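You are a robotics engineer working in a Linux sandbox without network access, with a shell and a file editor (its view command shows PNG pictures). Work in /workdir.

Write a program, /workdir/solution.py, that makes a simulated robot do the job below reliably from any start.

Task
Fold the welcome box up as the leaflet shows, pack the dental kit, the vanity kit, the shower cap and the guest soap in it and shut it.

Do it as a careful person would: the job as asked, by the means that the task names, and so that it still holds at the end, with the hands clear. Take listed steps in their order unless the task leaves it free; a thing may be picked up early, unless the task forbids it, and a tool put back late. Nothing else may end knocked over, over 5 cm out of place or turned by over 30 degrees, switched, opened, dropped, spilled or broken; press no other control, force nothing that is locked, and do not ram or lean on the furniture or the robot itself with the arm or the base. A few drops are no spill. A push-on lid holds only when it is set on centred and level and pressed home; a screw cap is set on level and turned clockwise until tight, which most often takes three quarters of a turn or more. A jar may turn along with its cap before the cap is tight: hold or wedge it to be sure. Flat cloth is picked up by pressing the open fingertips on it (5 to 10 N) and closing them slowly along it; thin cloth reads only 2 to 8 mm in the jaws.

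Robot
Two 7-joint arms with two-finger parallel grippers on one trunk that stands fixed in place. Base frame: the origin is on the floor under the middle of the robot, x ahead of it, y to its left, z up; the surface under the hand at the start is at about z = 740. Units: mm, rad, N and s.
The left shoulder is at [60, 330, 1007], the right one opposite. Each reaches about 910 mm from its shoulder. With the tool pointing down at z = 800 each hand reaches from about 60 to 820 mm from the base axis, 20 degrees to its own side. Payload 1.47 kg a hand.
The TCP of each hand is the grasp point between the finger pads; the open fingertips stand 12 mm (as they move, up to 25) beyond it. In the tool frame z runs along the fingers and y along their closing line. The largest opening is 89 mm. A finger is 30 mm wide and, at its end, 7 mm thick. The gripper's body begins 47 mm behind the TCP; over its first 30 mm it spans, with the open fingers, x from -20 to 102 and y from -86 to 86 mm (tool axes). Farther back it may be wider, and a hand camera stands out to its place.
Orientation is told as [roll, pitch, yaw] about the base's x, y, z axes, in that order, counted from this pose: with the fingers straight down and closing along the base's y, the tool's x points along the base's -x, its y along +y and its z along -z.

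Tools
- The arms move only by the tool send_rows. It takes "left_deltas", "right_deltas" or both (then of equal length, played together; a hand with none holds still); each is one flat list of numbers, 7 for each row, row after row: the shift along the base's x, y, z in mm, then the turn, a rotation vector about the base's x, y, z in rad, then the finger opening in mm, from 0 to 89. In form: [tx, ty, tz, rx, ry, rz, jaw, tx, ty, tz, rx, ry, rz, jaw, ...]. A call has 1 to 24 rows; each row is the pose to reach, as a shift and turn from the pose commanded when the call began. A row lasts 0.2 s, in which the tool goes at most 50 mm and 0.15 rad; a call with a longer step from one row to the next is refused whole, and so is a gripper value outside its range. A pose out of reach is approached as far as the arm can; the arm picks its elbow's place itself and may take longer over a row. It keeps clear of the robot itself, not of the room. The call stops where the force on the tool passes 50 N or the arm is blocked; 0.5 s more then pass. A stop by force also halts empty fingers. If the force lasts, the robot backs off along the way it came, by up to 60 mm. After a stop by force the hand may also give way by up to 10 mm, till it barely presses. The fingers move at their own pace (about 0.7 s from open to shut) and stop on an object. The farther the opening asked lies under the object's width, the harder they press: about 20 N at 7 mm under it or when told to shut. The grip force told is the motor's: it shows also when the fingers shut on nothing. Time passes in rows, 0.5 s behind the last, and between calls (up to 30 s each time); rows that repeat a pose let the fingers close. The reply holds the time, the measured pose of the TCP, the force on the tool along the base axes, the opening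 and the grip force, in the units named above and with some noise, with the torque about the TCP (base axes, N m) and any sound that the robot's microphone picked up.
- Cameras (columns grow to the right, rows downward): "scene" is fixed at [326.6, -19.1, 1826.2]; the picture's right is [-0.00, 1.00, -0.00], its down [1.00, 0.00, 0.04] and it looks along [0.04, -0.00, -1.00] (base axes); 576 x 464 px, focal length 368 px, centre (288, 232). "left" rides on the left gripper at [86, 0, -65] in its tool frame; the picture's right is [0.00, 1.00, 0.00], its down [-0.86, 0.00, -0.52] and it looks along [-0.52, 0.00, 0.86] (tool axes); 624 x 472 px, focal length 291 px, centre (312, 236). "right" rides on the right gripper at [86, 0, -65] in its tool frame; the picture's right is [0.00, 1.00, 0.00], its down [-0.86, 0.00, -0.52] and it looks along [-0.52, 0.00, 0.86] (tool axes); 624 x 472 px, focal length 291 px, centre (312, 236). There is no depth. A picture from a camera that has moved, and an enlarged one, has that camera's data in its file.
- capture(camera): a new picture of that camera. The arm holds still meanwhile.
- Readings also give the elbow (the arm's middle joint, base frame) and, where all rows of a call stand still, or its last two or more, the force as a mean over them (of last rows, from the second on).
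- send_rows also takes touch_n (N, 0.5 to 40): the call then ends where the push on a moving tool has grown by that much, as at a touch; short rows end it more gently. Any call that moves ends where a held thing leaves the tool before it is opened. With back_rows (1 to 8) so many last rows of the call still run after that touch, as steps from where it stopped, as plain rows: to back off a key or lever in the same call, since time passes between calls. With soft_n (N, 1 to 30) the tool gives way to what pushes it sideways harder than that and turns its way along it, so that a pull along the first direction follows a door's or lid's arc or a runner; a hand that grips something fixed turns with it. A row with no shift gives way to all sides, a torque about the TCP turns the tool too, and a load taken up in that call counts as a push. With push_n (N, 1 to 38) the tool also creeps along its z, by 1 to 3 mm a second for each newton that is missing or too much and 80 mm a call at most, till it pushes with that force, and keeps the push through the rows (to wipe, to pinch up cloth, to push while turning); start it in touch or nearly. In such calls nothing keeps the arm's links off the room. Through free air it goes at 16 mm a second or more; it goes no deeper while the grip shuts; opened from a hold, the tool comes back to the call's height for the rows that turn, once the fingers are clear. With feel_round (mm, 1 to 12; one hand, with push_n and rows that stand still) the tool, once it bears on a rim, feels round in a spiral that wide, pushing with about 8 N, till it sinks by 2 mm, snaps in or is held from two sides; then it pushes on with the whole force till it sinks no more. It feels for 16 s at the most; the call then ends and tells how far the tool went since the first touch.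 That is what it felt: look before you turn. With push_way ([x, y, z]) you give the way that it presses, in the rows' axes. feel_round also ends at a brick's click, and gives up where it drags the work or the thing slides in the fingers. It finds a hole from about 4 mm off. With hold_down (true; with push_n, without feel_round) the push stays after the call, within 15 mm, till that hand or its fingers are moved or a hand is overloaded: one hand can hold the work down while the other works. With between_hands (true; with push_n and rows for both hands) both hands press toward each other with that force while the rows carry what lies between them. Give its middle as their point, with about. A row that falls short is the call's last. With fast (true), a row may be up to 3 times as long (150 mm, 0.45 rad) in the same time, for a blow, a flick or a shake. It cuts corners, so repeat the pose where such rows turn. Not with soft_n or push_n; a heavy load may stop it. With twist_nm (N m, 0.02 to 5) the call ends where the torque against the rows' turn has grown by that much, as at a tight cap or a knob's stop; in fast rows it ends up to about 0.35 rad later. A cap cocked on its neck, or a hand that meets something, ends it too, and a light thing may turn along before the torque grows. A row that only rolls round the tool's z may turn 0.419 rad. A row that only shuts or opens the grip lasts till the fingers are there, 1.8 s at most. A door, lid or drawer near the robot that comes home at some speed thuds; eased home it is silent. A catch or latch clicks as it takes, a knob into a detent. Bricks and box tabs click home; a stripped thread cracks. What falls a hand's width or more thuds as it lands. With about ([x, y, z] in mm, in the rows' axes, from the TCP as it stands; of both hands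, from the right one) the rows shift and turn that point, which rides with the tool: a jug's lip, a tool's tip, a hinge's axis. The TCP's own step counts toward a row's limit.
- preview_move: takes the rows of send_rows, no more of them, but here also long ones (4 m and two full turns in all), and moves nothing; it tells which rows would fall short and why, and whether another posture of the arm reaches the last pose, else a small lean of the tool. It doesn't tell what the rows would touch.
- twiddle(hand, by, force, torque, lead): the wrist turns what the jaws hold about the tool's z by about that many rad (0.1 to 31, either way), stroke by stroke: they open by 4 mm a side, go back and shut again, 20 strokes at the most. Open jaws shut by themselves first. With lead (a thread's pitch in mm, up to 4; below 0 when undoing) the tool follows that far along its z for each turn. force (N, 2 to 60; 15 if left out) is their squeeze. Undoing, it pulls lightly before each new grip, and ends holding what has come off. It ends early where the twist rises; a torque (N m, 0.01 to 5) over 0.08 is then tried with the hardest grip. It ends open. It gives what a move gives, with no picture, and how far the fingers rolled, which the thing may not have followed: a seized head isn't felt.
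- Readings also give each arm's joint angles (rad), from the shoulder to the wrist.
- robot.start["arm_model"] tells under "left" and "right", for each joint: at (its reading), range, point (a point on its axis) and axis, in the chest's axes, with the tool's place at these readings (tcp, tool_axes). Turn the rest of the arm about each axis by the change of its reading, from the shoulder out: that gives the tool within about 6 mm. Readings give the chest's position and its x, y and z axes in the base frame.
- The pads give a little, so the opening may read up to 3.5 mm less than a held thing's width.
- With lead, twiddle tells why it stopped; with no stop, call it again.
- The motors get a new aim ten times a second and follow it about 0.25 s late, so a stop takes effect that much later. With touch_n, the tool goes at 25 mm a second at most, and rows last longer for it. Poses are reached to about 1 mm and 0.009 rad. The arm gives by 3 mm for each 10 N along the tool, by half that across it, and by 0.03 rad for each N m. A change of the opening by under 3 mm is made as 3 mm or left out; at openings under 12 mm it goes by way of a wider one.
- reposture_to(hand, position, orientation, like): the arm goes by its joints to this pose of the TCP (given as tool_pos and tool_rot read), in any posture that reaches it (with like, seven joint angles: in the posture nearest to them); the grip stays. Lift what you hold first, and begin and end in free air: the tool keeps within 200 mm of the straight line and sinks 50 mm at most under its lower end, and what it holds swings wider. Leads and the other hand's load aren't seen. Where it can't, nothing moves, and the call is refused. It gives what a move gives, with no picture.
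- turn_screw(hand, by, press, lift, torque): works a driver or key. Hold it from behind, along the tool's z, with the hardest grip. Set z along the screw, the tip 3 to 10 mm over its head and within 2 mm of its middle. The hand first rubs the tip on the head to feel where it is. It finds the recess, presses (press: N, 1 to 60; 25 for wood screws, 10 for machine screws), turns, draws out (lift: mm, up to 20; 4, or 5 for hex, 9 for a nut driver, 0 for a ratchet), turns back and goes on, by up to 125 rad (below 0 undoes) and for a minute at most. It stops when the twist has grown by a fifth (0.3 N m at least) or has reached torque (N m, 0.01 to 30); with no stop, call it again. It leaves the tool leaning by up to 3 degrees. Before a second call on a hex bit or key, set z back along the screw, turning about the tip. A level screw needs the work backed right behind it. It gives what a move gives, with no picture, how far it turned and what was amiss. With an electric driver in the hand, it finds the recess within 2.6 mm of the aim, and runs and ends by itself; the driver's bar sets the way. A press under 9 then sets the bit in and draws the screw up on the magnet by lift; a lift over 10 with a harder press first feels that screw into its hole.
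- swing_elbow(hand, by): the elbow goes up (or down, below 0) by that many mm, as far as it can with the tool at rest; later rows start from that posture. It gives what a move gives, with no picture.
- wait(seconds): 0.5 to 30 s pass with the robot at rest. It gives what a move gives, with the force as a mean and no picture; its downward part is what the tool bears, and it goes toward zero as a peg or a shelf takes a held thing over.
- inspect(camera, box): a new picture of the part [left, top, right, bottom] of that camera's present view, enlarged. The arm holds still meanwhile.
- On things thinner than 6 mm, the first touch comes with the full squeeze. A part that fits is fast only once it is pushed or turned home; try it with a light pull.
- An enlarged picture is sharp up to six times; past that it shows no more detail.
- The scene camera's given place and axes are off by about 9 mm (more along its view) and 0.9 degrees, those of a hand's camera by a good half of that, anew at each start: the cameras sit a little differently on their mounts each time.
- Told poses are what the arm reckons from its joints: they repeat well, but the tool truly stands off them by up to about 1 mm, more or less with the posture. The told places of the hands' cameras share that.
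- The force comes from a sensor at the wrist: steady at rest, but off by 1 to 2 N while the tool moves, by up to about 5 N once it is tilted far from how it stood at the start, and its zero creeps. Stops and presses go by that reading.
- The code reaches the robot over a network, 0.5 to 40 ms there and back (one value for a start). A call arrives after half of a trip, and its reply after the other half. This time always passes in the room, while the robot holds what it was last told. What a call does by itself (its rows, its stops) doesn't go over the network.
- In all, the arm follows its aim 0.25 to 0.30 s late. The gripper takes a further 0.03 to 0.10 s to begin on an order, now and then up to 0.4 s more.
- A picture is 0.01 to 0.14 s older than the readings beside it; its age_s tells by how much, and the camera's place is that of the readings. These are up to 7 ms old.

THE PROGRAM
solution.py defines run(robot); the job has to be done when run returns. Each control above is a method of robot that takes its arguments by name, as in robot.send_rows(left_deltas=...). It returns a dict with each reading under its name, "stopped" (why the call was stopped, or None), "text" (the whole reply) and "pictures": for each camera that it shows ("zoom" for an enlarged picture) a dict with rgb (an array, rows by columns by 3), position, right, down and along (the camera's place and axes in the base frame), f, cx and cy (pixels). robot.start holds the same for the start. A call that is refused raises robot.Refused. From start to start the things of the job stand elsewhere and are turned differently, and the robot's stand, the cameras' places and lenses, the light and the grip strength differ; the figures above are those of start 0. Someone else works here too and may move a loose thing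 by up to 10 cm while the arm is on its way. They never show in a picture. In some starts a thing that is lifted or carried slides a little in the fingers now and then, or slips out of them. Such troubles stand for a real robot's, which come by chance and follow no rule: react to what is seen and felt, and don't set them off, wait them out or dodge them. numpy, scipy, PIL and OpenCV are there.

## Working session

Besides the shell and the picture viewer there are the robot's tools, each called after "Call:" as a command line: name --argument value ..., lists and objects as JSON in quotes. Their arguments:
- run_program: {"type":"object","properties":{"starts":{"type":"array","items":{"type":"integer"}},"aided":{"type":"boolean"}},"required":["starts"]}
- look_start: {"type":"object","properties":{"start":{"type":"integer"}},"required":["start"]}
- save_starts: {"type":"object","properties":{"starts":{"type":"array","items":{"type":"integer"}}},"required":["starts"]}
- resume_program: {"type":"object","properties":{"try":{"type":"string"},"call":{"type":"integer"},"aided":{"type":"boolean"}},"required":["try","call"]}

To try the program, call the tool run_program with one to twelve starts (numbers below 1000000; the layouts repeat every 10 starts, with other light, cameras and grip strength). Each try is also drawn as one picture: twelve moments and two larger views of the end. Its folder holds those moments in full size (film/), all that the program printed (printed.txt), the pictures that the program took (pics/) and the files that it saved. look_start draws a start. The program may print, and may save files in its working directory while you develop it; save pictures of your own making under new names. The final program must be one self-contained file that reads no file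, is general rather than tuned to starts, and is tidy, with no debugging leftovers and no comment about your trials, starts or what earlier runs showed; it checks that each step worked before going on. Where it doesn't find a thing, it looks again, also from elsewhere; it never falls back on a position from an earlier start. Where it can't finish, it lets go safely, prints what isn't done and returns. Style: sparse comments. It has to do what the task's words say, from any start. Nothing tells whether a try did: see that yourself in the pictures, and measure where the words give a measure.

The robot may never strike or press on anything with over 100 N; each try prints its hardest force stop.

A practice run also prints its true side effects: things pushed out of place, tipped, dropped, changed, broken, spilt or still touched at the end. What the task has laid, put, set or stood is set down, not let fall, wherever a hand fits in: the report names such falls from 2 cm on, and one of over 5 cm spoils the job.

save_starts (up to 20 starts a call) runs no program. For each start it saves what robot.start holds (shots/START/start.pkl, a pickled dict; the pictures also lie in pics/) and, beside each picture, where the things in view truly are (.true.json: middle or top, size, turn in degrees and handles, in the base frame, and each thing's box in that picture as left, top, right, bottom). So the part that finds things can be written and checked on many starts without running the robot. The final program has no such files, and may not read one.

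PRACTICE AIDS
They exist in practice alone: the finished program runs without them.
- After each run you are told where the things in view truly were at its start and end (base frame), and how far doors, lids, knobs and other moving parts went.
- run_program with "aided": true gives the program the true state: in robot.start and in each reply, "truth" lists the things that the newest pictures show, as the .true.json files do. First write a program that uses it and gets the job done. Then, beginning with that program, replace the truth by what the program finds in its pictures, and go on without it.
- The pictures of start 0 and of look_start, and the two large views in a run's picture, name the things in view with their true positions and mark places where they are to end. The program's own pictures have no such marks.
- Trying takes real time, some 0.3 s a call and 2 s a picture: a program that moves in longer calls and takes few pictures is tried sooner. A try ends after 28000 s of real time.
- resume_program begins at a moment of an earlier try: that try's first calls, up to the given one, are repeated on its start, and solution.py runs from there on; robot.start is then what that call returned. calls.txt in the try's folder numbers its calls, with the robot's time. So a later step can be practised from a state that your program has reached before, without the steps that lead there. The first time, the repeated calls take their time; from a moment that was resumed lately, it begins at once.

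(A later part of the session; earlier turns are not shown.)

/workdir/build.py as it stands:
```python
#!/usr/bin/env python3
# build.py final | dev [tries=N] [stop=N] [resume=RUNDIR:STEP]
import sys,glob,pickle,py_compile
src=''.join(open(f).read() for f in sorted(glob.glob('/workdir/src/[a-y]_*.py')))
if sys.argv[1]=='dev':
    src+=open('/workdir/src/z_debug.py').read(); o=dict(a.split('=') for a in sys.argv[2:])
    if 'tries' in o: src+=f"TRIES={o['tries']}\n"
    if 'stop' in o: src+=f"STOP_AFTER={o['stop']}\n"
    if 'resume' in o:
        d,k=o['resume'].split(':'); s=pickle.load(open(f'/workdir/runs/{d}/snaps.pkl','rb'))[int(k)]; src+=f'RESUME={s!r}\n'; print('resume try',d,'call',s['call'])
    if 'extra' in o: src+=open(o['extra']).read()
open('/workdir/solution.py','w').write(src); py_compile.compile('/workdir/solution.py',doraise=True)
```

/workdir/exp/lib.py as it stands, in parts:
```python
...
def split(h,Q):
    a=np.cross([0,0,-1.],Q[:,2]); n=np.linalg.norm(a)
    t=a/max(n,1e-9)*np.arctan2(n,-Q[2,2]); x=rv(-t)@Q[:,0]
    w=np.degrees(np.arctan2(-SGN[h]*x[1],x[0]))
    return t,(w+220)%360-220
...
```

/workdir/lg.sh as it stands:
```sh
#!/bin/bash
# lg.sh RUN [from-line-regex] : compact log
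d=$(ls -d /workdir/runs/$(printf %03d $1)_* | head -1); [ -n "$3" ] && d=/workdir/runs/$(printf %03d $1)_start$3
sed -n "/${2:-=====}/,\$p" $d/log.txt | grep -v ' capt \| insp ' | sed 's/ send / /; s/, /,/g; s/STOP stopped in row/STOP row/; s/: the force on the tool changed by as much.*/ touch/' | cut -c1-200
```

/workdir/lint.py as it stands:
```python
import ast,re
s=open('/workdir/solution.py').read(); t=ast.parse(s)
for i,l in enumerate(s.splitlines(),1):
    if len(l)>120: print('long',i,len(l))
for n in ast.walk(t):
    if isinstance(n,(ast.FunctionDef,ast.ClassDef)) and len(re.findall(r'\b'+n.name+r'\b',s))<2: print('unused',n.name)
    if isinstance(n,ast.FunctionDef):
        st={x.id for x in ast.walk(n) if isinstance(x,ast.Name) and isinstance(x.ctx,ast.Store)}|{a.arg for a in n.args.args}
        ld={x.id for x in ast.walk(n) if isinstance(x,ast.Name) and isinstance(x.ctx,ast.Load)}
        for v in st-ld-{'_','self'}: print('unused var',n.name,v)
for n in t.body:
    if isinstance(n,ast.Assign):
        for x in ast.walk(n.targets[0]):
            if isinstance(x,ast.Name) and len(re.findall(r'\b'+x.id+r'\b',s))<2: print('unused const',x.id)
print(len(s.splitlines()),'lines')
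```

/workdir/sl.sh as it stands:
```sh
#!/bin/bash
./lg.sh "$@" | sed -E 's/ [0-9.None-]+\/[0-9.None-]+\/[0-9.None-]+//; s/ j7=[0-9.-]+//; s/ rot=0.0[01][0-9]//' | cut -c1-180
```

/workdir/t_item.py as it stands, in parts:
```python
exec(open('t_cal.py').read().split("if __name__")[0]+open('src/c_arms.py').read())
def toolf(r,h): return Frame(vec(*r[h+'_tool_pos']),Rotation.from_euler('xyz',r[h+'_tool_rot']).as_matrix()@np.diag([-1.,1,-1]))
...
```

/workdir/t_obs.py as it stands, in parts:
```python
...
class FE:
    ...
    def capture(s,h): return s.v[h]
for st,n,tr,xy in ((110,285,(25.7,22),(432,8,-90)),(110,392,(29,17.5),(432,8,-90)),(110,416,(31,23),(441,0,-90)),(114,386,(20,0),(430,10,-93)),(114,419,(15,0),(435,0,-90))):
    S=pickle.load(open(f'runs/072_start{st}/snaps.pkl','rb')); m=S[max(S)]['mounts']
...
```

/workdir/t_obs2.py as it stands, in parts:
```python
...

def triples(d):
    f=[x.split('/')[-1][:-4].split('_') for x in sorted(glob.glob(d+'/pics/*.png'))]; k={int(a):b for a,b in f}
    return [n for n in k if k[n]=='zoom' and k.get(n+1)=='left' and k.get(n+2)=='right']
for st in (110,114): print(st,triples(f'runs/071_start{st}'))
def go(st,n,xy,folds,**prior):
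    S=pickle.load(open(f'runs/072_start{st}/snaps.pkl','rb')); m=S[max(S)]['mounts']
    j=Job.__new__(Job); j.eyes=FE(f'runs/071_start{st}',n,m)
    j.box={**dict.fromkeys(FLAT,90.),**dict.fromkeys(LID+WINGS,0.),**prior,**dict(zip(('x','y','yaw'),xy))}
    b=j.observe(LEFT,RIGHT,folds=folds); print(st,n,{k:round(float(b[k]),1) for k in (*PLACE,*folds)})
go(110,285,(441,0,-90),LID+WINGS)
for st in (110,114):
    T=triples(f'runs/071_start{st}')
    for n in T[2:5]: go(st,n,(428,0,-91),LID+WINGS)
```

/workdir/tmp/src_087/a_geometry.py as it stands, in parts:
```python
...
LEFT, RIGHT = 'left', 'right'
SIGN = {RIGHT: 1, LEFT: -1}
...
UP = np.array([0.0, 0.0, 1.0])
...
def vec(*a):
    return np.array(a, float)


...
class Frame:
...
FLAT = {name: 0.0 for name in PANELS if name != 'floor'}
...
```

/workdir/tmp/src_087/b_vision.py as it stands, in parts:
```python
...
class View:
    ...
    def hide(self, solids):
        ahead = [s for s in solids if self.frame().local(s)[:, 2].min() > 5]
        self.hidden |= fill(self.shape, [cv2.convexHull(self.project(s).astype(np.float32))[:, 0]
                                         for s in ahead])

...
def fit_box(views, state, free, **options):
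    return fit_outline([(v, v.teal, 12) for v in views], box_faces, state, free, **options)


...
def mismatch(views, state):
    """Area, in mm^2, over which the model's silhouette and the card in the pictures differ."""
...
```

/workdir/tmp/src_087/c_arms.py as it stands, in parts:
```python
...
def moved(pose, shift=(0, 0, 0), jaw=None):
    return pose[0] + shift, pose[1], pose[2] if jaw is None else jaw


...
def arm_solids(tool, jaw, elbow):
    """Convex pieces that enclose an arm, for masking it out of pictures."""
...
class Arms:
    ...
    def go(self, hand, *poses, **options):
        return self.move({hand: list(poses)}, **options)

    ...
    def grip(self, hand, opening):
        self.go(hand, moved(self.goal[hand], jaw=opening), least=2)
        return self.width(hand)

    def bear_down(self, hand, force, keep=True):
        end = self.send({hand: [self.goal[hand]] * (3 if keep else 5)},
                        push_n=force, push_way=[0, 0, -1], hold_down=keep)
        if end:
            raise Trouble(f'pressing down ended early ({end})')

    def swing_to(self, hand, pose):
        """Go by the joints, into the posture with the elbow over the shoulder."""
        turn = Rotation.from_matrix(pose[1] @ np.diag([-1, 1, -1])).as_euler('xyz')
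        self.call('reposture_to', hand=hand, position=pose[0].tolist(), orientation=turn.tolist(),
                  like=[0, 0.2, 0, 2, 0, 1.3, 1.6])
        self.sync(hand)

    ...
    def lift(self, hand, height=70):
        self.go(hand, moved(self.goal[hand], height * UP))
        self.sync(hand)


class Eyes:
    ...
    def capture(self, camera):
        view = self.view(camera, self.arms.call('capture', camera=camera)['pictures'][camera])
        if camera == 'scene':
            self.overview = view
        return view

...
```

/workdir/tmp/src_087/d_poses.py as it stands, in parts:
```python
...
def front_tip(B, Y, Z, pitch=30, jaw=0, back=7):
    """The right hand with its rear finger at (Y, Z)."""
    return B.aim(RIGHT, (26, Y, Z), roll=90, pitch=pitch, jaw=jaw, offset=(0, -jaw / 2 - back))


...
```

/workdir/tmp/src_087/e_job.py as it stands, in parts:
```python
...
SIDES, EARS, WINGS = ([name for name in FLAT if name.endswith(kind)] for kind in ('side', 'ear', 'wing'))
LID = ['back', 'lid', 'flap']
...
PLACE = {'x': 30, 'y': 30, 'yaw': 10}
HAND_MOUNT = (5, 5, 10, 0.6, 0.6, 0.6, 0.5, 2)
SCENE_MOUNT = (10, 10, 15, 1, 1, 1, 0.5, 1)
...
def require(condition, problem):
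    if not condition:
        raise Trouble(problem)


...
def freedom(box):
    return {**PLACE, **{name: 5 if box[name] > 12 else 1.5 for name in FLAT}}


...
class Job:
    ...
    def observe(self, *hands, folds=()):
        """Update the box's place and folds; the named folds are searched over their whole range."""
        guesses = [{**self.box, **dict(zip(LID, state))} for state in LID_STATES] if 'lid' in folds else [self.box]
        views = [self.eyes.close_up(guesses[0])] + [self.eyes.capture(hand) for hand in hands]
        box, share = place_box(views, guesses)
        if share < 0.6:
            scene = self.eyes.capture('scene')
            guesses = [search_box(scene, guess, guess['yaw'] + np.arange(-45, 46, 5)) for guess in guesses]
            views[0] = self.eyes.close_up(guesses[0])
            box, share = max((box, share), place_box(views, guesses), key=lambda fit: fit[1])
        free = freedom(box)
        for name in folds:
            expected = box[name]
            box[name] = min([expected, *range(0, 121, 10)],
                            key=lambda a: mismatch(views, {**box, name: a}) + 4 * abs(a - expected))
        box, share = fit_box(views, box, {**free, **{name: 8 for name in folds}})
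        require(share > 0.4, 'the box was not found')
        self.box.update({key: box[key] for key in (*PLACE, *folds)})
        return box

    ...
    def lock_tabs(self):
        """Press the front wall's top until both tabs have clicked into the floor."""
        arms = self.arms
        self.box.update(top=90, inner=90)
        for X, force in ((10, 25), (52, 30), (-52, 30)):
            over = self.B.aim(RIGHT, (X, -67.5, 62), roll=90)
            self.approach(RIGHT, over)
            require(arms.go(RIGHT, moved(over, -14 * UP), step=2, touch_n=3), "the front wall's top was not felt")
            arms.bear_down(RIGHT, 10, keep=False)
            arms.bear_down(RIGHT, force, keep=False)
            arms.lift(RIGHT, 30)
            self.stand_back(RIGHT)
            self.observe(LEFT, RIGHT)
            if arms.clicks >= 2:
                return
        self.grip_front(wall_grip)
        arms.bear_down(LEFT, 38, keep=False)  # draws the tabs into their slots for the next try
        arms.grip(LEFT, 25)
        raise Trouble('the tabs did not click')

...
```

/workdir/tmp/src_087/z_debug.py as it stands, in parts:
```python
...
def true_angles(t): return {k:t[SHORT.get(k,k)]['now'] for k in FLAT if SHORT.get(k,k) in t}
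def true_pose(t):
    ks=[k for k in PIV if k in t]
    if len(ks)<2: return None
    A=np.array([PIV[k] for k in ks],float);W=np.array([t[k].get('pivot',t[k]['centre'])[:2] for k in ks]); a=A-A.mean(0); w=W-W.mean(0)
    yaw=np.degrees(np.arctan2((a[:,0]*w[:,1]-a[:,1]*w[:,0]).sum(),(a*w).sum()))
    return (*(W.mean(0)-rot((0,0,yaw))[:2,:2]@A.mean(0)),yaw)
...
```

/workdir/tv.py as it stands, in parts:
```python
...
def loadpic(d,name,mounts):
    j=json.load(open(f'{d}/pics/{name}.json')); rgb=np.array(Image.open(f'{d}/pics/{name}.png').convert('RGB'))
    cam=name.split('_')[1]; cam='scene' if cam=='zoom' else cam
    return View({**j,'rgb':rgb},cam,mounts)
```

```bash
cd /workdir && cat > tmp/x9.py <<'E'
FINE=1
def run(robot):
    job=Job(robot); arms=job.arms
    show=lambda r:print(r['stopped'],r.get('heard'),[(k,r[k]) for k in r if k.endswith(('tool_pos','contact_force','gripper_width','gripper_force','torque'))])
    show(robot.start)
    for c in ('scene','left','right'): job.eyes.capture(c)
    print(true_pose(TR),true_angles(TR))
    job.box.update(zip(('x','y','yaw'),true_pose(TR))); job.box['x']+=0; B=job.B
    arms.goal[RIGHT]=moved(arms.goal[RIGHT],jaw=2)
    try:
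        arms.bear_down(RIGHT, 25, keep=False); show(arms.reply)
        arms.go(RIGHT, moved(front_tip(B, -63.5, 12, 0, 8, back=0), jaw=25), least=3); show(arms.reply)
        arms.lift(RIGHT)
    except Trouble as t: print(t); show(arms.reply)
E
./build.py dev extra=tmp/x9.py
```

```text
(no output)
```

Call:
resume_program --try "087_start129" --call 155 --aided true

```text
start 129: the program ran to its end; ended at 261 s after 6 calls; force stops 0; side effects: amenity left side is still touched; picture: runs/088_start129/film.png
truly, at the start (base frame, mm): welcome box middle [545.0, 40.0, 741.0], turned -109.0 degrees; dental kit middle [618.0, -251.0, 749.0], turned 20.0 degrees; welcome box inside top [546.0, 39.0, 742.0], turned -109.0 degrees; vanity kit middle [433.0, -168.0, 749.0], turned -75.0 degrees; shower cap middle [459.0, 390.0, 749.0], turned -52.0 degrees; guest soap middle [541.0, 343.0, 749.0], turned -100.0 degrees; welcome box right side middle [506.0, -76.0, 741.0], turned to 0.0 degrees (shut 90.0, open 0.0); welcome box right front ear middle [414.0, -45.0, 741.0], turned to -0.0 degrees (shut 90.0, open 0.0); welcome box right back ear middle [596.0, -106.0, 741.0], turned to 0.0 degrees (shut 90.0, open 0.0); welcome box left front ear middle [492.0, 186.0, 741.0], turned to -0.0 degrees (shut 90.0, open 0.0); welcome box inner wall middle [401.0, 88.0, 741.0], turned to -0.0 degrees (shut 90.0, open 0.0); welcome box front wall middle [454.0, 70.0, 741.0], turned to -0.0 degrees (shut 90.0, open 0.0); welcome box wall top middle [427.0, 79.0, 741.0], turned to -0.0 degrees (shut 90.0, open 0.0); welcome box back wall middle [635.0, 9.0, 741.0], turned to -0.0 degrees (shut 90.0, open 0.0); welcome box right lid wing middle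 [690.0, -128.0, 741.0], turned to 0.0 degrees (shut 90.0, open 0.0); welcome box left side middle [584.0, 155.0, 741.0], turned to 0.0 degrees (shut 90.0, open 0.0)
truly, at the end (base frame, mm): welcome box middle [501.0, -1.0, 741.0], turned -88.0 degrees; dental kit middle [618.0, -251.0, 749.0], turned 20.0 degrees; welcome box inside top [502.0, -1.0, 742.0], turned -88.0 degrees; vanity kit middle [483.0, -299.0, 749.0], turned -76.0 degrees; shower cap middle [459.0, 390.0, 749.0], turned -52.0 degrees; guest soap middle [541.0, 343.0, 749.0], turned -100.0 degrees; welcome box left side middle [498.0, 94.0, 767.0], turned to 91.3 degrees (shut 90.0, open 0.0); welcome box wall top middle [433.0, -3.0, 793.0], turned to 87.2 degrees (shut 90.0, open 0.0); welcome box left back ear middle [566.0, 68.0, 766.0], turned to 90.2 degrees (shut 90.0, open 0.0); welcome box inner wall middle [436.0, -3.0, 768.0], turned to 92.0 degrees (shut 90.0, open 0.0); welcome box front wall middle [431.0, -4.0, 767.0], turned to 89.5 degrees (shut 90.0, open 0.0); welcome box right front ear middle [435.0, -71.0, 767.0], turned to 89.6 degrees (shut 90.0, open 0.0); welcome box left front ear middle [431.0, 63.0, 766.0], turned to 89.6 degrees (shut 90.0, open 0.0); welcome box right side middle [504.0, -98.0, 767.0], turned to 89.1 degrees (shut 90.0, open 0.0); welcome box back wall middle [596.0, 2.0, 741.0], turned to 0.0 degrees (shut 90.0, open 0.0); welcome box right back ear middle [570.0, -68.0, 767.0], turned to 90.3 degrees (shut 90.0, open 0.0)
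truly, parts that move: welcome box right side turns from 90 (shut) to 0 (open) degrees: 0 at the start, 0 to 140.7 on the way, 89.1 at the end; welcome box right front ear turns from 90 (shut) to 0 (open) degrees: -0 at the start, -6.3 to 159.1 on the way, 89.6 at the end; welcome box right back ear turns from 90 (shut) to 0 (open) degrees: 0 at the start, -6.2 to 159.6 on the way, 90.3 at the end; welcome box left front ear turns from 90 (shut) to 0 (open) degrees: -0 at the start, -5.5 to 159.4 on the way, 89.6 at the end; welcome box inner wall turns from 90 (shut) to 0 (open) degrees: -0 at the start, -0 to 102.5 on the way, 92 at the end; welcome box front wall turns from 90 (shut) to 0 (open) degrees: -0 at the start, -0 to 90.6 on the way, 89.5 at the end; welcome box wall top turns from 90 (shut) to 0 (open) degrees: -0 at the start, -0 to 99.7 on the way, 87.2 at the end; welcome box back wall turns from 90 (shut) to 0 (open) degrees: -0 at the start, -0 to 0.1 on the way, 0 at the end
None None [('left_tool_pos', [517.7, 94.9, 771.9]), ('left_contact_force', [0.0, 1.3, 12.5]), ('left_torque', [-0.01, 0.02, 0.02]), ('left_gripper_width', 2.1), ('left_gripper_force', 24.3), ('right_tool_pos', [435.0, -29.4, 775.4]), ('right_contact_force', [-0.6, -0.2, 2.5]), ('right_torque', [0.01, 0.01, -0.03]), ('right_gripper_width', 8.7), ('right_gripper_force', 4.0)]
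(np.float64(500.2), np.float64(-1.0), np.float64(-88.2587690220976)) {'front': 89.6, 'top': 74.4, 'inner': 102.5, 'back': 0.1, 'right side': 88.6, 'right front ear': 89.7, 'right back ear': 90.4, 'left side': 91.3, 'left front ear': 89.6, 'left back ear': 90.2}
None click, click [('left_tool_pos', [517.8, 95.0, 771.8]), ('left_contact_force', [1.6, 1.2, 12.5]), ('left_torque', [-0.01, 0.52, 0.02]), ('left_gripper_width', 2.1), ('left_gripper_force', 24.0), ('right_tool_pos', [434.2, -29.4, 774.1]), ('right_contact_force', [-10.3, -6.6, 25.2]), ('right_torque', [-0.26, 0.33, -0.02]), ('right_gripper_width', 6.5), ('right_gripper_force', 17.4)]
None click, click [('left_tool_pos', [517.8, 94.9, 771.7]), ('left_contact_force', [0.7, 1.1, 11.2]), ('left_torque', [-0.02, -0.17, 0.07]), ('left_gripper_width', 2.1), ('left_gripper_force', 23.9), ('right_tool_pos', [434.0, -29.2, 766.9]), ('right_contact_force', [-0.3, -0.1, 0.6]), ('right_torque', [-0.03, -0.02, 0.0]), ('right_gripper_width', 24.3), ('right_gripper_force', 0.1)]
```

```bash
cd /workdir && python3 - <<'E'
p='src/c_arms.py'; s=open(p).read()
s=s.replace('''    def swing_to(self''','''    def push_home(self, hand, *forces):
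        """Press down with each force in turn, then take the load off so that the arm cannot spring."""
        for force in forces:
            self.bear_down(hand, force, keep=False)
        self.go(hand, moved(self.goal[hand], 0.3 * forces[-1] * UP), least=2)

    def swing_to(self''')
open(p,'w').write(s)
p='src/e_job.py'; s=open(p).read()
s=s.replace("arms.bear_down(RIGHT, 25, keep=False)","arms.push_home(RIGHT, 25)")
s=s.replace("        arms.go(RIGHT, moved(front_tip(B, -63.5, 12, 0, 8, back=0), jaw=25), least=3)\n","        arms.grip(RIGHT, 25)\n")
s=s.replace("""            arms.bear_down(RIGHT, 10, keep=False)
            arms.bear_down(RIGHT, force, keep=False)
""","""            arms.push_home(RIGHT, 10, force)
""")
s=s.replace("arms.bear_down(LEFT, 38, keep=False)","arms.push_home(LEFT, 38)")
open(p,'w').write(s)
s=open('t_obs.py').read()
s=s[:s.index('for st,n,tr')]
s+='''
def triples(d):
    f=[x.split('/')[-1][:-4].split('_') for x in sorted(glob.glob(d+'/pics/*.png'))]; k={int(a):b for a,b in f}
    return [n for n in k if k[n]=='zoom' and k.get(n+1)=='left' and k.get(n+2)=='right']
def calib(d,xy):
    names=[x.split('/')[-1][:-4] for x in sorted(glob.glob(d+'/pics/*.png'))]; i=next(k for k,n in enumerate(names) if 'zoom' in n)
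    m={(c,k):0. for c in ('scene',LEFT,RIGHT) for k in range(8)}; close=loadpic(d,names[i],m); views=[loadpic(d,n,m) for n in names[i+1:i+9]]
    for v in views:
        c=v.told; R=c.R@np.array([[0,1,0],[-.86,0,-.52],[-.52,0,.86]]); v.hide(arm_solids(Frame(c.origin-R@vec(86,0,-65),R),89,vec(0,0,1300))[:3])
    box,_=fit_box(views,{**FLAT,**dict(zip(PLACE,xy))},PLACE,reaches=(30,20,12))
    st,sh=fit_box(views,{**box,**m},{**PLACE,**{(h,i):s for h in SIGN for i,s in enumerate(HAND_MOUNT)}},reaches=(20,14,8,5,3,2.5))
    st,sh2=fit_box([close],st,{('scene',i):s for i,s in enumerate(SCENE_MOUNT)},reaches=(40,25,14,8,5,3,2.5))
    return {k:st[k] for k in m}
XY=[(432,-39,-81),(532,-36,-99),(588,59,-149),(527,-48,-83),(511,-1,-123),(653,84,71),(551,-107,-103),(519,-65,-74),(559,16,-61),(545,40,-109)]
if __name__=='__main__':
  for st in range(120,130):
    d=f'runs/087_start{st}'; m=calib(d,XY[st%10]); T=triples(d)
    j=Job.__new__(Job); j.box={**dict.fromkeys(FLAT,90.),'back':36,'lid':0,'flap':54,'left wing':93,'right wing':93,'x':441 if st%10 in(0,4) else 460,'y':0,'yaw':-90}
    for n in T[-4 if st==121 else -3:-2]:
        j.eyes=FE(d,n,m); b=j.observe(LEFT,RIGHT,folds=LID+WINGS); print(st,n,{k:round(float(b[k]),1) for k in (*PLACE,*LID,*WINGS)})
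'''
open('t_obs3.py','w').write(s)
E
python3 t_obs3.py
```

```text
120 267 {'x': 430.8, 'y': 25.1, 'yaw': -84.3, 'back': 33.2, 'lid': 2.7, 'flap': 51.1, 'right wing': 95.1, 'left wing': 95.7}
121 267 {'x': 457.4, 'y': 16.7, 'yaw': -88.3, 'back': 35.8, 'lid': 1.3, 'flap': 51.5, 'right wing': 79.4, 'left wing': 95.9}
121 272 {'x': 457.6, 'y': 16.8, 'yaw': -88.3, 'back': 36.7, 'lid': 0.2, 'flap': 52.0, 'right wing': 96.9, 'left wing': 96.3}
122 275 {'x': 454.4, 'y': 12.0, 'yaw': -86.9, 'back': 31.3, 'lid': 2.9, 'flap': 51.5, 'right wing': 94.5, 'left wing': 99.5}
123 249 {'x': 457.2, 'y': 14.3, 'yaw': -89.8, 'back': 36.5, 'lid': 0.8, 'flap': 50.7, 'right wing': 101.5, 'left wing': 95.9}
124 292 {'x': 435.3, 'y': 14.4, 'yaw': -88.0, 'back': 33.7, 'lid': 1.8, 'flap': 52.6, 'right wing': 96.2, 'left wing': 96.0}
125 298 {'x': 457.0, 'y': 13.3, 'yaw': -87.2, 'back': 36.0, 'lid': 0.3, 'flap': 52.9, 'right wing': 93.9, 'left wing': 93.8}
126 263 {'x': 452.3, 'y': 18.3, 'yaw': -86.2, 'back': 33.0, 'lid': 2.9, 'flap': 49.7, 'right wing': 99.5, 'left wing': 95.4}
127 244 {'x': 453.0, 'y': 13.3, 'yaw': -85.9, 'back': 33.2, 'lid': 2.1, 'flap': 50.9, 'right wing': 80.9, 'left wing': 94.6}
128 254 {'x': 455.7, 'y': 14.8, 'yaw': -87.3, 'back': 34.5, 'lid': 0.4, 'flap': 51.6, 'right wing': 99.8, 'left wing': 96.4}
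129 242 {'x': 457.3, 'y': 15.2, 'yaw': -87.7, 'back': 33.9, 'lid': 1.1, 'flap': 51.8, 'right wing': 94.3, 'left wing': 97.8}
```

```bash
cd /workdir && python3 - <<'E'
p='src/e_job.py'; s=open(p).read()
old=s[s.index("        free = freedom(box)\n"):s.index("        require(share > 0.4, 'the box was not found')")]
new='''        expected, free = dict(box), {**freedom(box), **dict.fromkeys(folds, 8)}
        for _ in range(2 if folds else 1):
            for name in folds:
                box[name] = min([box[name], expected[name], *range(0, 121, 10)],
                                key=lambda a: mismatch(views, {**box, name: a}) + 4 * abs(a - expected[name]))
            box, share = fit_box(views, box, free)
'''
s=s.replace(old,new); open(p,'w').write(s)
E
sed -i 's/for st in range(120,130):/for st in [*range(120,130),111,112,113,115,116,117,118]:/; s/d=f.runs\/087_start{st}.;/d=glob.glob(f"runs\/0[78][17]_start{st}")[0];/; s/T\[-4 if st==121 else -3:-2\]/(T[-4 if st==121 else -3:-2] if st>119 else T[-2:-1])/' t_obs3.py; time python3 t_obs3.py; sed -n 190,205p src/b_vision.py
```

```text
120 267 {'x': 430.9, 'y': 25.1, 'yaw': -84.3, 'back': 33.4, 'lid': 2.2, 'flap': 51.5, 'right wing': 94.9, 'left wing': 95.6}
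121 267 {'x': 457.5, 'y': 16.6, 'yaw': -88.3, 'back': 36.5, 'lid': 0.4, 'flap': 52.1, 'right wing': 95.9, 'left wing': 96.0}
121 272 {'x': 457.8, 'y': 16.8, 'yaw': -88.3, 'back': 36.9, 'lid': -0.1, 'flap': 52.2, 'right wing': 97.1, 'left wing': 96.3}
122 275 {'x': 454.4, 'y': 12.0, 'yaw': -86.9, 'back': 31.1, 'lid': 3.3, 'flap': 51.1, 'right wing': 94.5, 'left wing': 99.7}
123 249 {'x': 457.3, 'y': 14.3, 'yaw': -89.8, 'back': 36.5, 'lid': 0.7, 'flap': 50.9, 'right wing': 100.2, 'left wing': 95.8}
124 292 {'x': 435.5, 'y': 14.4, 'yaw': -88.0, 'back': 34.5, 'lid': 0.8, 'flap': 53.1, 'right wing': 97.0, 'left wing': 96.2}
125 298 {'x': 457.1, 'y': 13.3, 'yaw': -87.2, 'back': 36.1, 'lid': 0.3, 'flap': 52.9, 'right wing': 93.9, 'left wing': 93.9}
126 263 {'x': 453.3, 'y': 18.4, 'yaw': -86.2, 'back': 34.2, 'lid': 1.3, 'flap': 51.4, 'right wing': 97.3, 'left wing': 95.3}
127 244 {'x': 453.2, 'y': 13.6, 'yaw': -85.9, 'back': 34.1, 'lid': 1.0, 'flap': 51.5, 'right wing': 96.7, 'left wing': 95.4}
128 254 {'x': 455.9, 'y': 14.7, 'yaw': -87.2, 'back': 34.5, 'lid': 0.4, 'flap': 51.8, 'right wing': 94.2, 'left wing': 96.3}
129 242 {'x': 457.5, 'y': 15.3, 'yaw': -87.8, 'back': 34.3, 'lid': 0.3, 'flap': 52.9, 'right wing': 94.1, 'left wing': 96.1}
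111 357 {'x': 456.4, 'y': 15.6, 'yaw': -88.2, 'back': 33.6, 'lid': 1.2, 'flap': 50.5, 'right wing': 94.3, 'left wing': 98.3}
112 347 {'x': 457.5, 'y': 15.3, 'yaw': -88.1, 'back': 33.9, 'lid': 1.4, 'flap': 52.9, 'right wing': 95.4, 'left wing': 95.8}
113 344 {'x': 456.9, 'y': 8.1, 'yaw': -87.5, 'back': 33.4, 'lid': 1.5, 'flap': 51.2, 'right wing': 95.7, 'left wing': 95.7}
115 408 {'x': 456.7, 'y': 19.6, 'yaw': -86.0, 'back': 36.0, 'lid': 1.3, 'flap': 53.5, 'right wing': 96.0, 'left wing': 94.2}
116 333 {'x': 458.0, 'y': 9.3, 'yaw': -90.1, 'back': 33.9, 'lid': 0.3, 'flap': 51.7, 'right wing': 95.2, 'left wing': 95.8}
117 356 {'x': 459.3, 'y': 13.1, 'yaw': -88.5, 'back': 35.9, 'lid': -0.2, 'flap': 52.4, 'right wing': 97.8, 'left wing': 97.8}
118 336 {'x': 452.8, 'y': 19.5, 'yaw': -84.3, 'back': 34.4, 'lid': 1.5, 'flap': 52.0, 'right wing': 97.0, 'left wing': 95.7}
        score = cv2.filter2D(seen.astype(np.float32), -1, pattern, borderType=cv2.BORDER_CONSTANT)
        i, j = np.unravel_index(score.argmax(), score.shape)
        if score[i, j] > best[0]:
            best = score[i, j], {**guess, 'x': 50.0 + i * step, 'y': -650.0 + j * step}
    return best[1]


def mismatch(views, state):
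    """Area, in mm^2, over which the model's silhouette and the card in the pictures differ."""
    area = 0
    for view in views:
        eye = view.frame().origin
        wrong = (view.silhouette(box_faces(state, eye)) ^ view.is_card) & (1 - view.hidden)
        area += cv2.countNonZero(wrong) * (np.linalg.norm(eye - frame_of(state).origin) / view.f) ** 2
    return area

real	1m16.328s
user	1m15.107s
sys	0m0.725s
```

```bash
cd /workdir; ./build.py dev resume=072_start114:4 stop=5 extra=tmp/x3.py
```

```text
resume try 072_start114 call 174
```

Call:
resume_program --try "072_start114" --call 174 --aided true

```text
start 114: the program ran to its end; ended at 344 s after 47 calls; force stops 0; side effects: none; picture: runs/089_start114/film.png
truly, at the start (base frame, mm): welcome box middle [511.0, -1.0, 741.0], turned -123.0 degrees; dental kit middle [603.0, -432.0, 749.0], turned 5.0 degrees; welcome box inside top [512.0, -2.0, 742.0], turned -123.0 degrees; vanity kit middle [442.0, -257.0, 749.0], turned -66.0 degrees; shower cap middle [447.0, 244.0, 749.0], turned -160.0 degrees; guest soap middle [655.0, 248.0, 749.0], turned -12.0 degrees; welcome box left front ear middle [498.0, 153.0, 741.0], turned to -0.0 degrees (shut 90.0, open 0.0); welcome box front wall middle [431.0, 51.0, 741.0], turned to -0.0 degrees (shut 90.0, open 0.0); welcome box wall top middle [408.0, 67.0, 741.0], turned to -0.0 degrees (shut 90.0, open 0.0); welcome box inner wall middle [384.0, 82.0, 741.0], turned to -0.0 degrees (shut 90.0, open 0.0); welcome box left side middle [578.0, 101.0, 741.0], turned to 0.0 degrees (shut 90.0, open 0.0); welcome box right side middle [444.0, -103.0, 741.0], turned to 0.0 degrees (shut 90.0, open 0.0); welcome box right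 back ear middle [524.0, -155.0, 741.0], turned to 0.0 degrees (shut 90.0, open 0.0); welcome box left back ear middle [658.0, 48.0, 741.0], turned to 0.0 degrees (shut 90.0, open 0.0); welcome box right front ear middle [364.0, -50.0, 741.0], turned to -0.0 degrees (shut 90.0, open 0.0); welcome box back wall middle [591.0, -54.0, 741.0], turned to -0.0 degrees (shut 90.0, open 0.0)
truly, at the end (base frame, mm): welcome box middle [430.0, -2.0, 741.0], turned -90.0 degrees; dental kit middle [603.0, -432.0, 749.0], turned 5.0 degrees; welcome box inside top [431.0, -2.0, 742.0], turned -90.0 degrees; vanity kit middle [482.0, -307.0, 749.0], turned -66.0 degrees; shower cap middle [469.0, 304.0, 749.0], turned -160.0 degrees; guest soap middle [655.0, 248.0, 749.0], turned -12.0 degrees; welcome box right side middle [429.0, -98.0, 767.0], turned to 89.4 degrees (shut 90.0, open 0.0); welcome box left side middle [431.0, 93.0, 767.0], turned to 91.3 degrees (shut 90.0, open 0.0); welcome box right back ear middle [497.0, -71.0, 767.0], turned to 90.1 degrees (shut 90.0, open 0.0); welcome box left back ear middle [498.0, 65.0, 766.0], turned to 90.4 degrees (shut 90.0, open 0.0); welcome box right lid wing middle [620.0, -116.0, 741.0], turned to 0.3 degrees (shut 90.0, open 0.0); welcome box left lid wing middle [622.0, 109.0, 741.0], turned to 0.1 degrees (shut 90.0, open 0.0); welcome box wall top middle [362.0, -2.0, 793.0], turned to 91.2 degrees (shut 90.0, open 0.0); welcome box inner wall middle [365.0, -2.0, 767.0], turned to 88.0 degrees (shut 90.0, open 0.0); welcome box front wall middle [360.0, -2.0, 767.0], turned to 89.5 degrees (shut 90.0, open 0.0); welcome box back wall middle [526.0, -3.0, 741.0], turned to -0.1 degrees (shut 90.0, open 0.0)
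truly, parts that move: welcome box left front ear turns from 90 (shut) to 0 (open) degrees: -0 at the start, -12.3 to 159.5 on the way, 89.6 at the end; welcome box front wall turns from 90 (shut) to 0 (open) degrees: -0 at the start, -0 to 90.6 on the way, 89.5 at the end; welcome box wall top turns from 90 (shut) to 0 (open) degrees: -0 at the start, -0 to 103.1 on the way, 91.2 at the end; welcome box inner wall turns from 90 (shut) to 0 (open) degrees: -0 at the start, -0 to 104.1 on the way, 88 at the end; welcome box left side turns from 90 (shut) to 0 (open) degrees: 0 at the start, 0 to 143.7 on the way, 91.3 at the end; welcome box right side turns from 90 (shut) to 0 (open) degrees: 0 at the start, 0 to 143.6 on the way, 89.4 at the end; welcome box right back ear turns from 90 (shut) to 0 (open) degrees: 0 at the start, -12.1 to 159.3 on the way, 90.1 at the end; welcome box left back ear turns from 90 (shut) to 0 (open) degrees: 0 at the start, -12.2 to 159.2 on the way, 90.4 at the end
end {'fro': 90, 'top': 91, 'inn': 88, 'bac': 0, 'RS': 89, 'RW': 0, 'RFE': 90, 'RBE': 90, 'LS': 91, 'LW': 0, 'LFE': 90, 'LBE': 90}
```

```bash
cd /workdir && ./sl.sh 89 'squeeze_front' | sed 's/ BOX=[^ ]*//' | cut -c1-170
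```

```text
194 313.6 fold_front/squeeze_front |r [366,-22,777] F=[4.4,0.2,2.8] w=13.6 g=11.3 fro=89 top=83 inn=87
195 315.0 fold_front/squeeze_front |r [363,-22,777] F=[-0.4,-1.5,5.3] w=6.5 g=9.2 top=76 inn=104
196 316.6 push_home/bear_down |r [364,-21,766] F=[-4.4,-2.8,21.8] w=6.5 g=9.4 top=88 inn=92 NOTE heard click,click
197 317.6 squeeze_front/push_home |r [363,-21,766] F=[1.7,2.8,0.9] w=6.5 g=9.8 
198 318.8 fold_front/grip |r [362,-22,766] F=[-1.0,0.8,2.1] w=25.1 
199 319.7 fold_front/lift |r [363,-24,835] F=[0.0,0.2,-0.7] w=24.8 
200 321.1 fold_front/grip |l [450,98,768] F=[1.0,0.3,4.0] w=30.4 
201 322.1 fold_front/lift |l [448,99,841] F=[0.1,-0.5,0.4] w=30.1 
202 325.9 fold_front/stand_back |r [459,-253,962] F=[0.0,-0.1,-0.8] w=88.3 |l [459,254,961] F=[0.1,-1.0,0.7] w=88.3 
203 328.8 repo unwind/swing_to
   OBS [430.0,-2.6,-90.5] err [0.3,0.4,-0.2] fro=88/nan inn=97/91
===== 5 lock its tabs call 206
207 332.9 lock_tabs/approach |r [363,-12,826] F=[0.0,-0.5,-0.7] w=0.0 g=17.7 
   OBS [430.1,-2.7,-90.5] err [0.5,0.1,-0.2] 
210 335.1 lock_tabs |r [363,-12,819] F=[-0.4,0.2,-0.1] w=0.0 g=17.4  STOP row 6 (right hand) touch
211 336.7 push_home/bear_down |r [364,-12,819] F=[-2.5,-2.9,10.5] w=0.0 g=17.6 
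212 338.2 push_home/bear_down |r [365,-12,818] F=[-5.8,-7.8,25.6] w=0.0 g=16.6 fro=91 top=91 inn=88
213 339.2 lock_tabs/push_home |r [364,-12,818] F=[-0.5,-2.0,7.9] w=0.0 g=16.4 
214 340.0 lock_tabs/lift |r [362,-13,844] F=[-0.3,0.2,-0.8] w=0.0 g=17.7 
215 343.2 lock_tabs/stand_back |r [460,-252,962] F=[0.1,0.1,-0.2] w=88.3 
   OBS [430.4,-2.0,-90.5] err [0.4,-0.0,0.1] 
END {'fro': 90,'top': 91,'inn': 88,'bac': 0,'RS': 89,'RW': 0,'RFE': 90,'RBE': 90,'LS': 91,'LW': 0,'LFE': 90,'LBE': 90} {'dental kit': ([428.0,177.0,9.0],0),'vanity kit': 
```

```bash
cd /workdir && ./build.py final && python3 lint.py; rm -rf tmp/src_090; cp -r src tmp/src_090; cp solution.py tmp/solution_090.py; grep -c 'DEV ONLY' solution.py
```

```text
unused run
1652 lines
0
```

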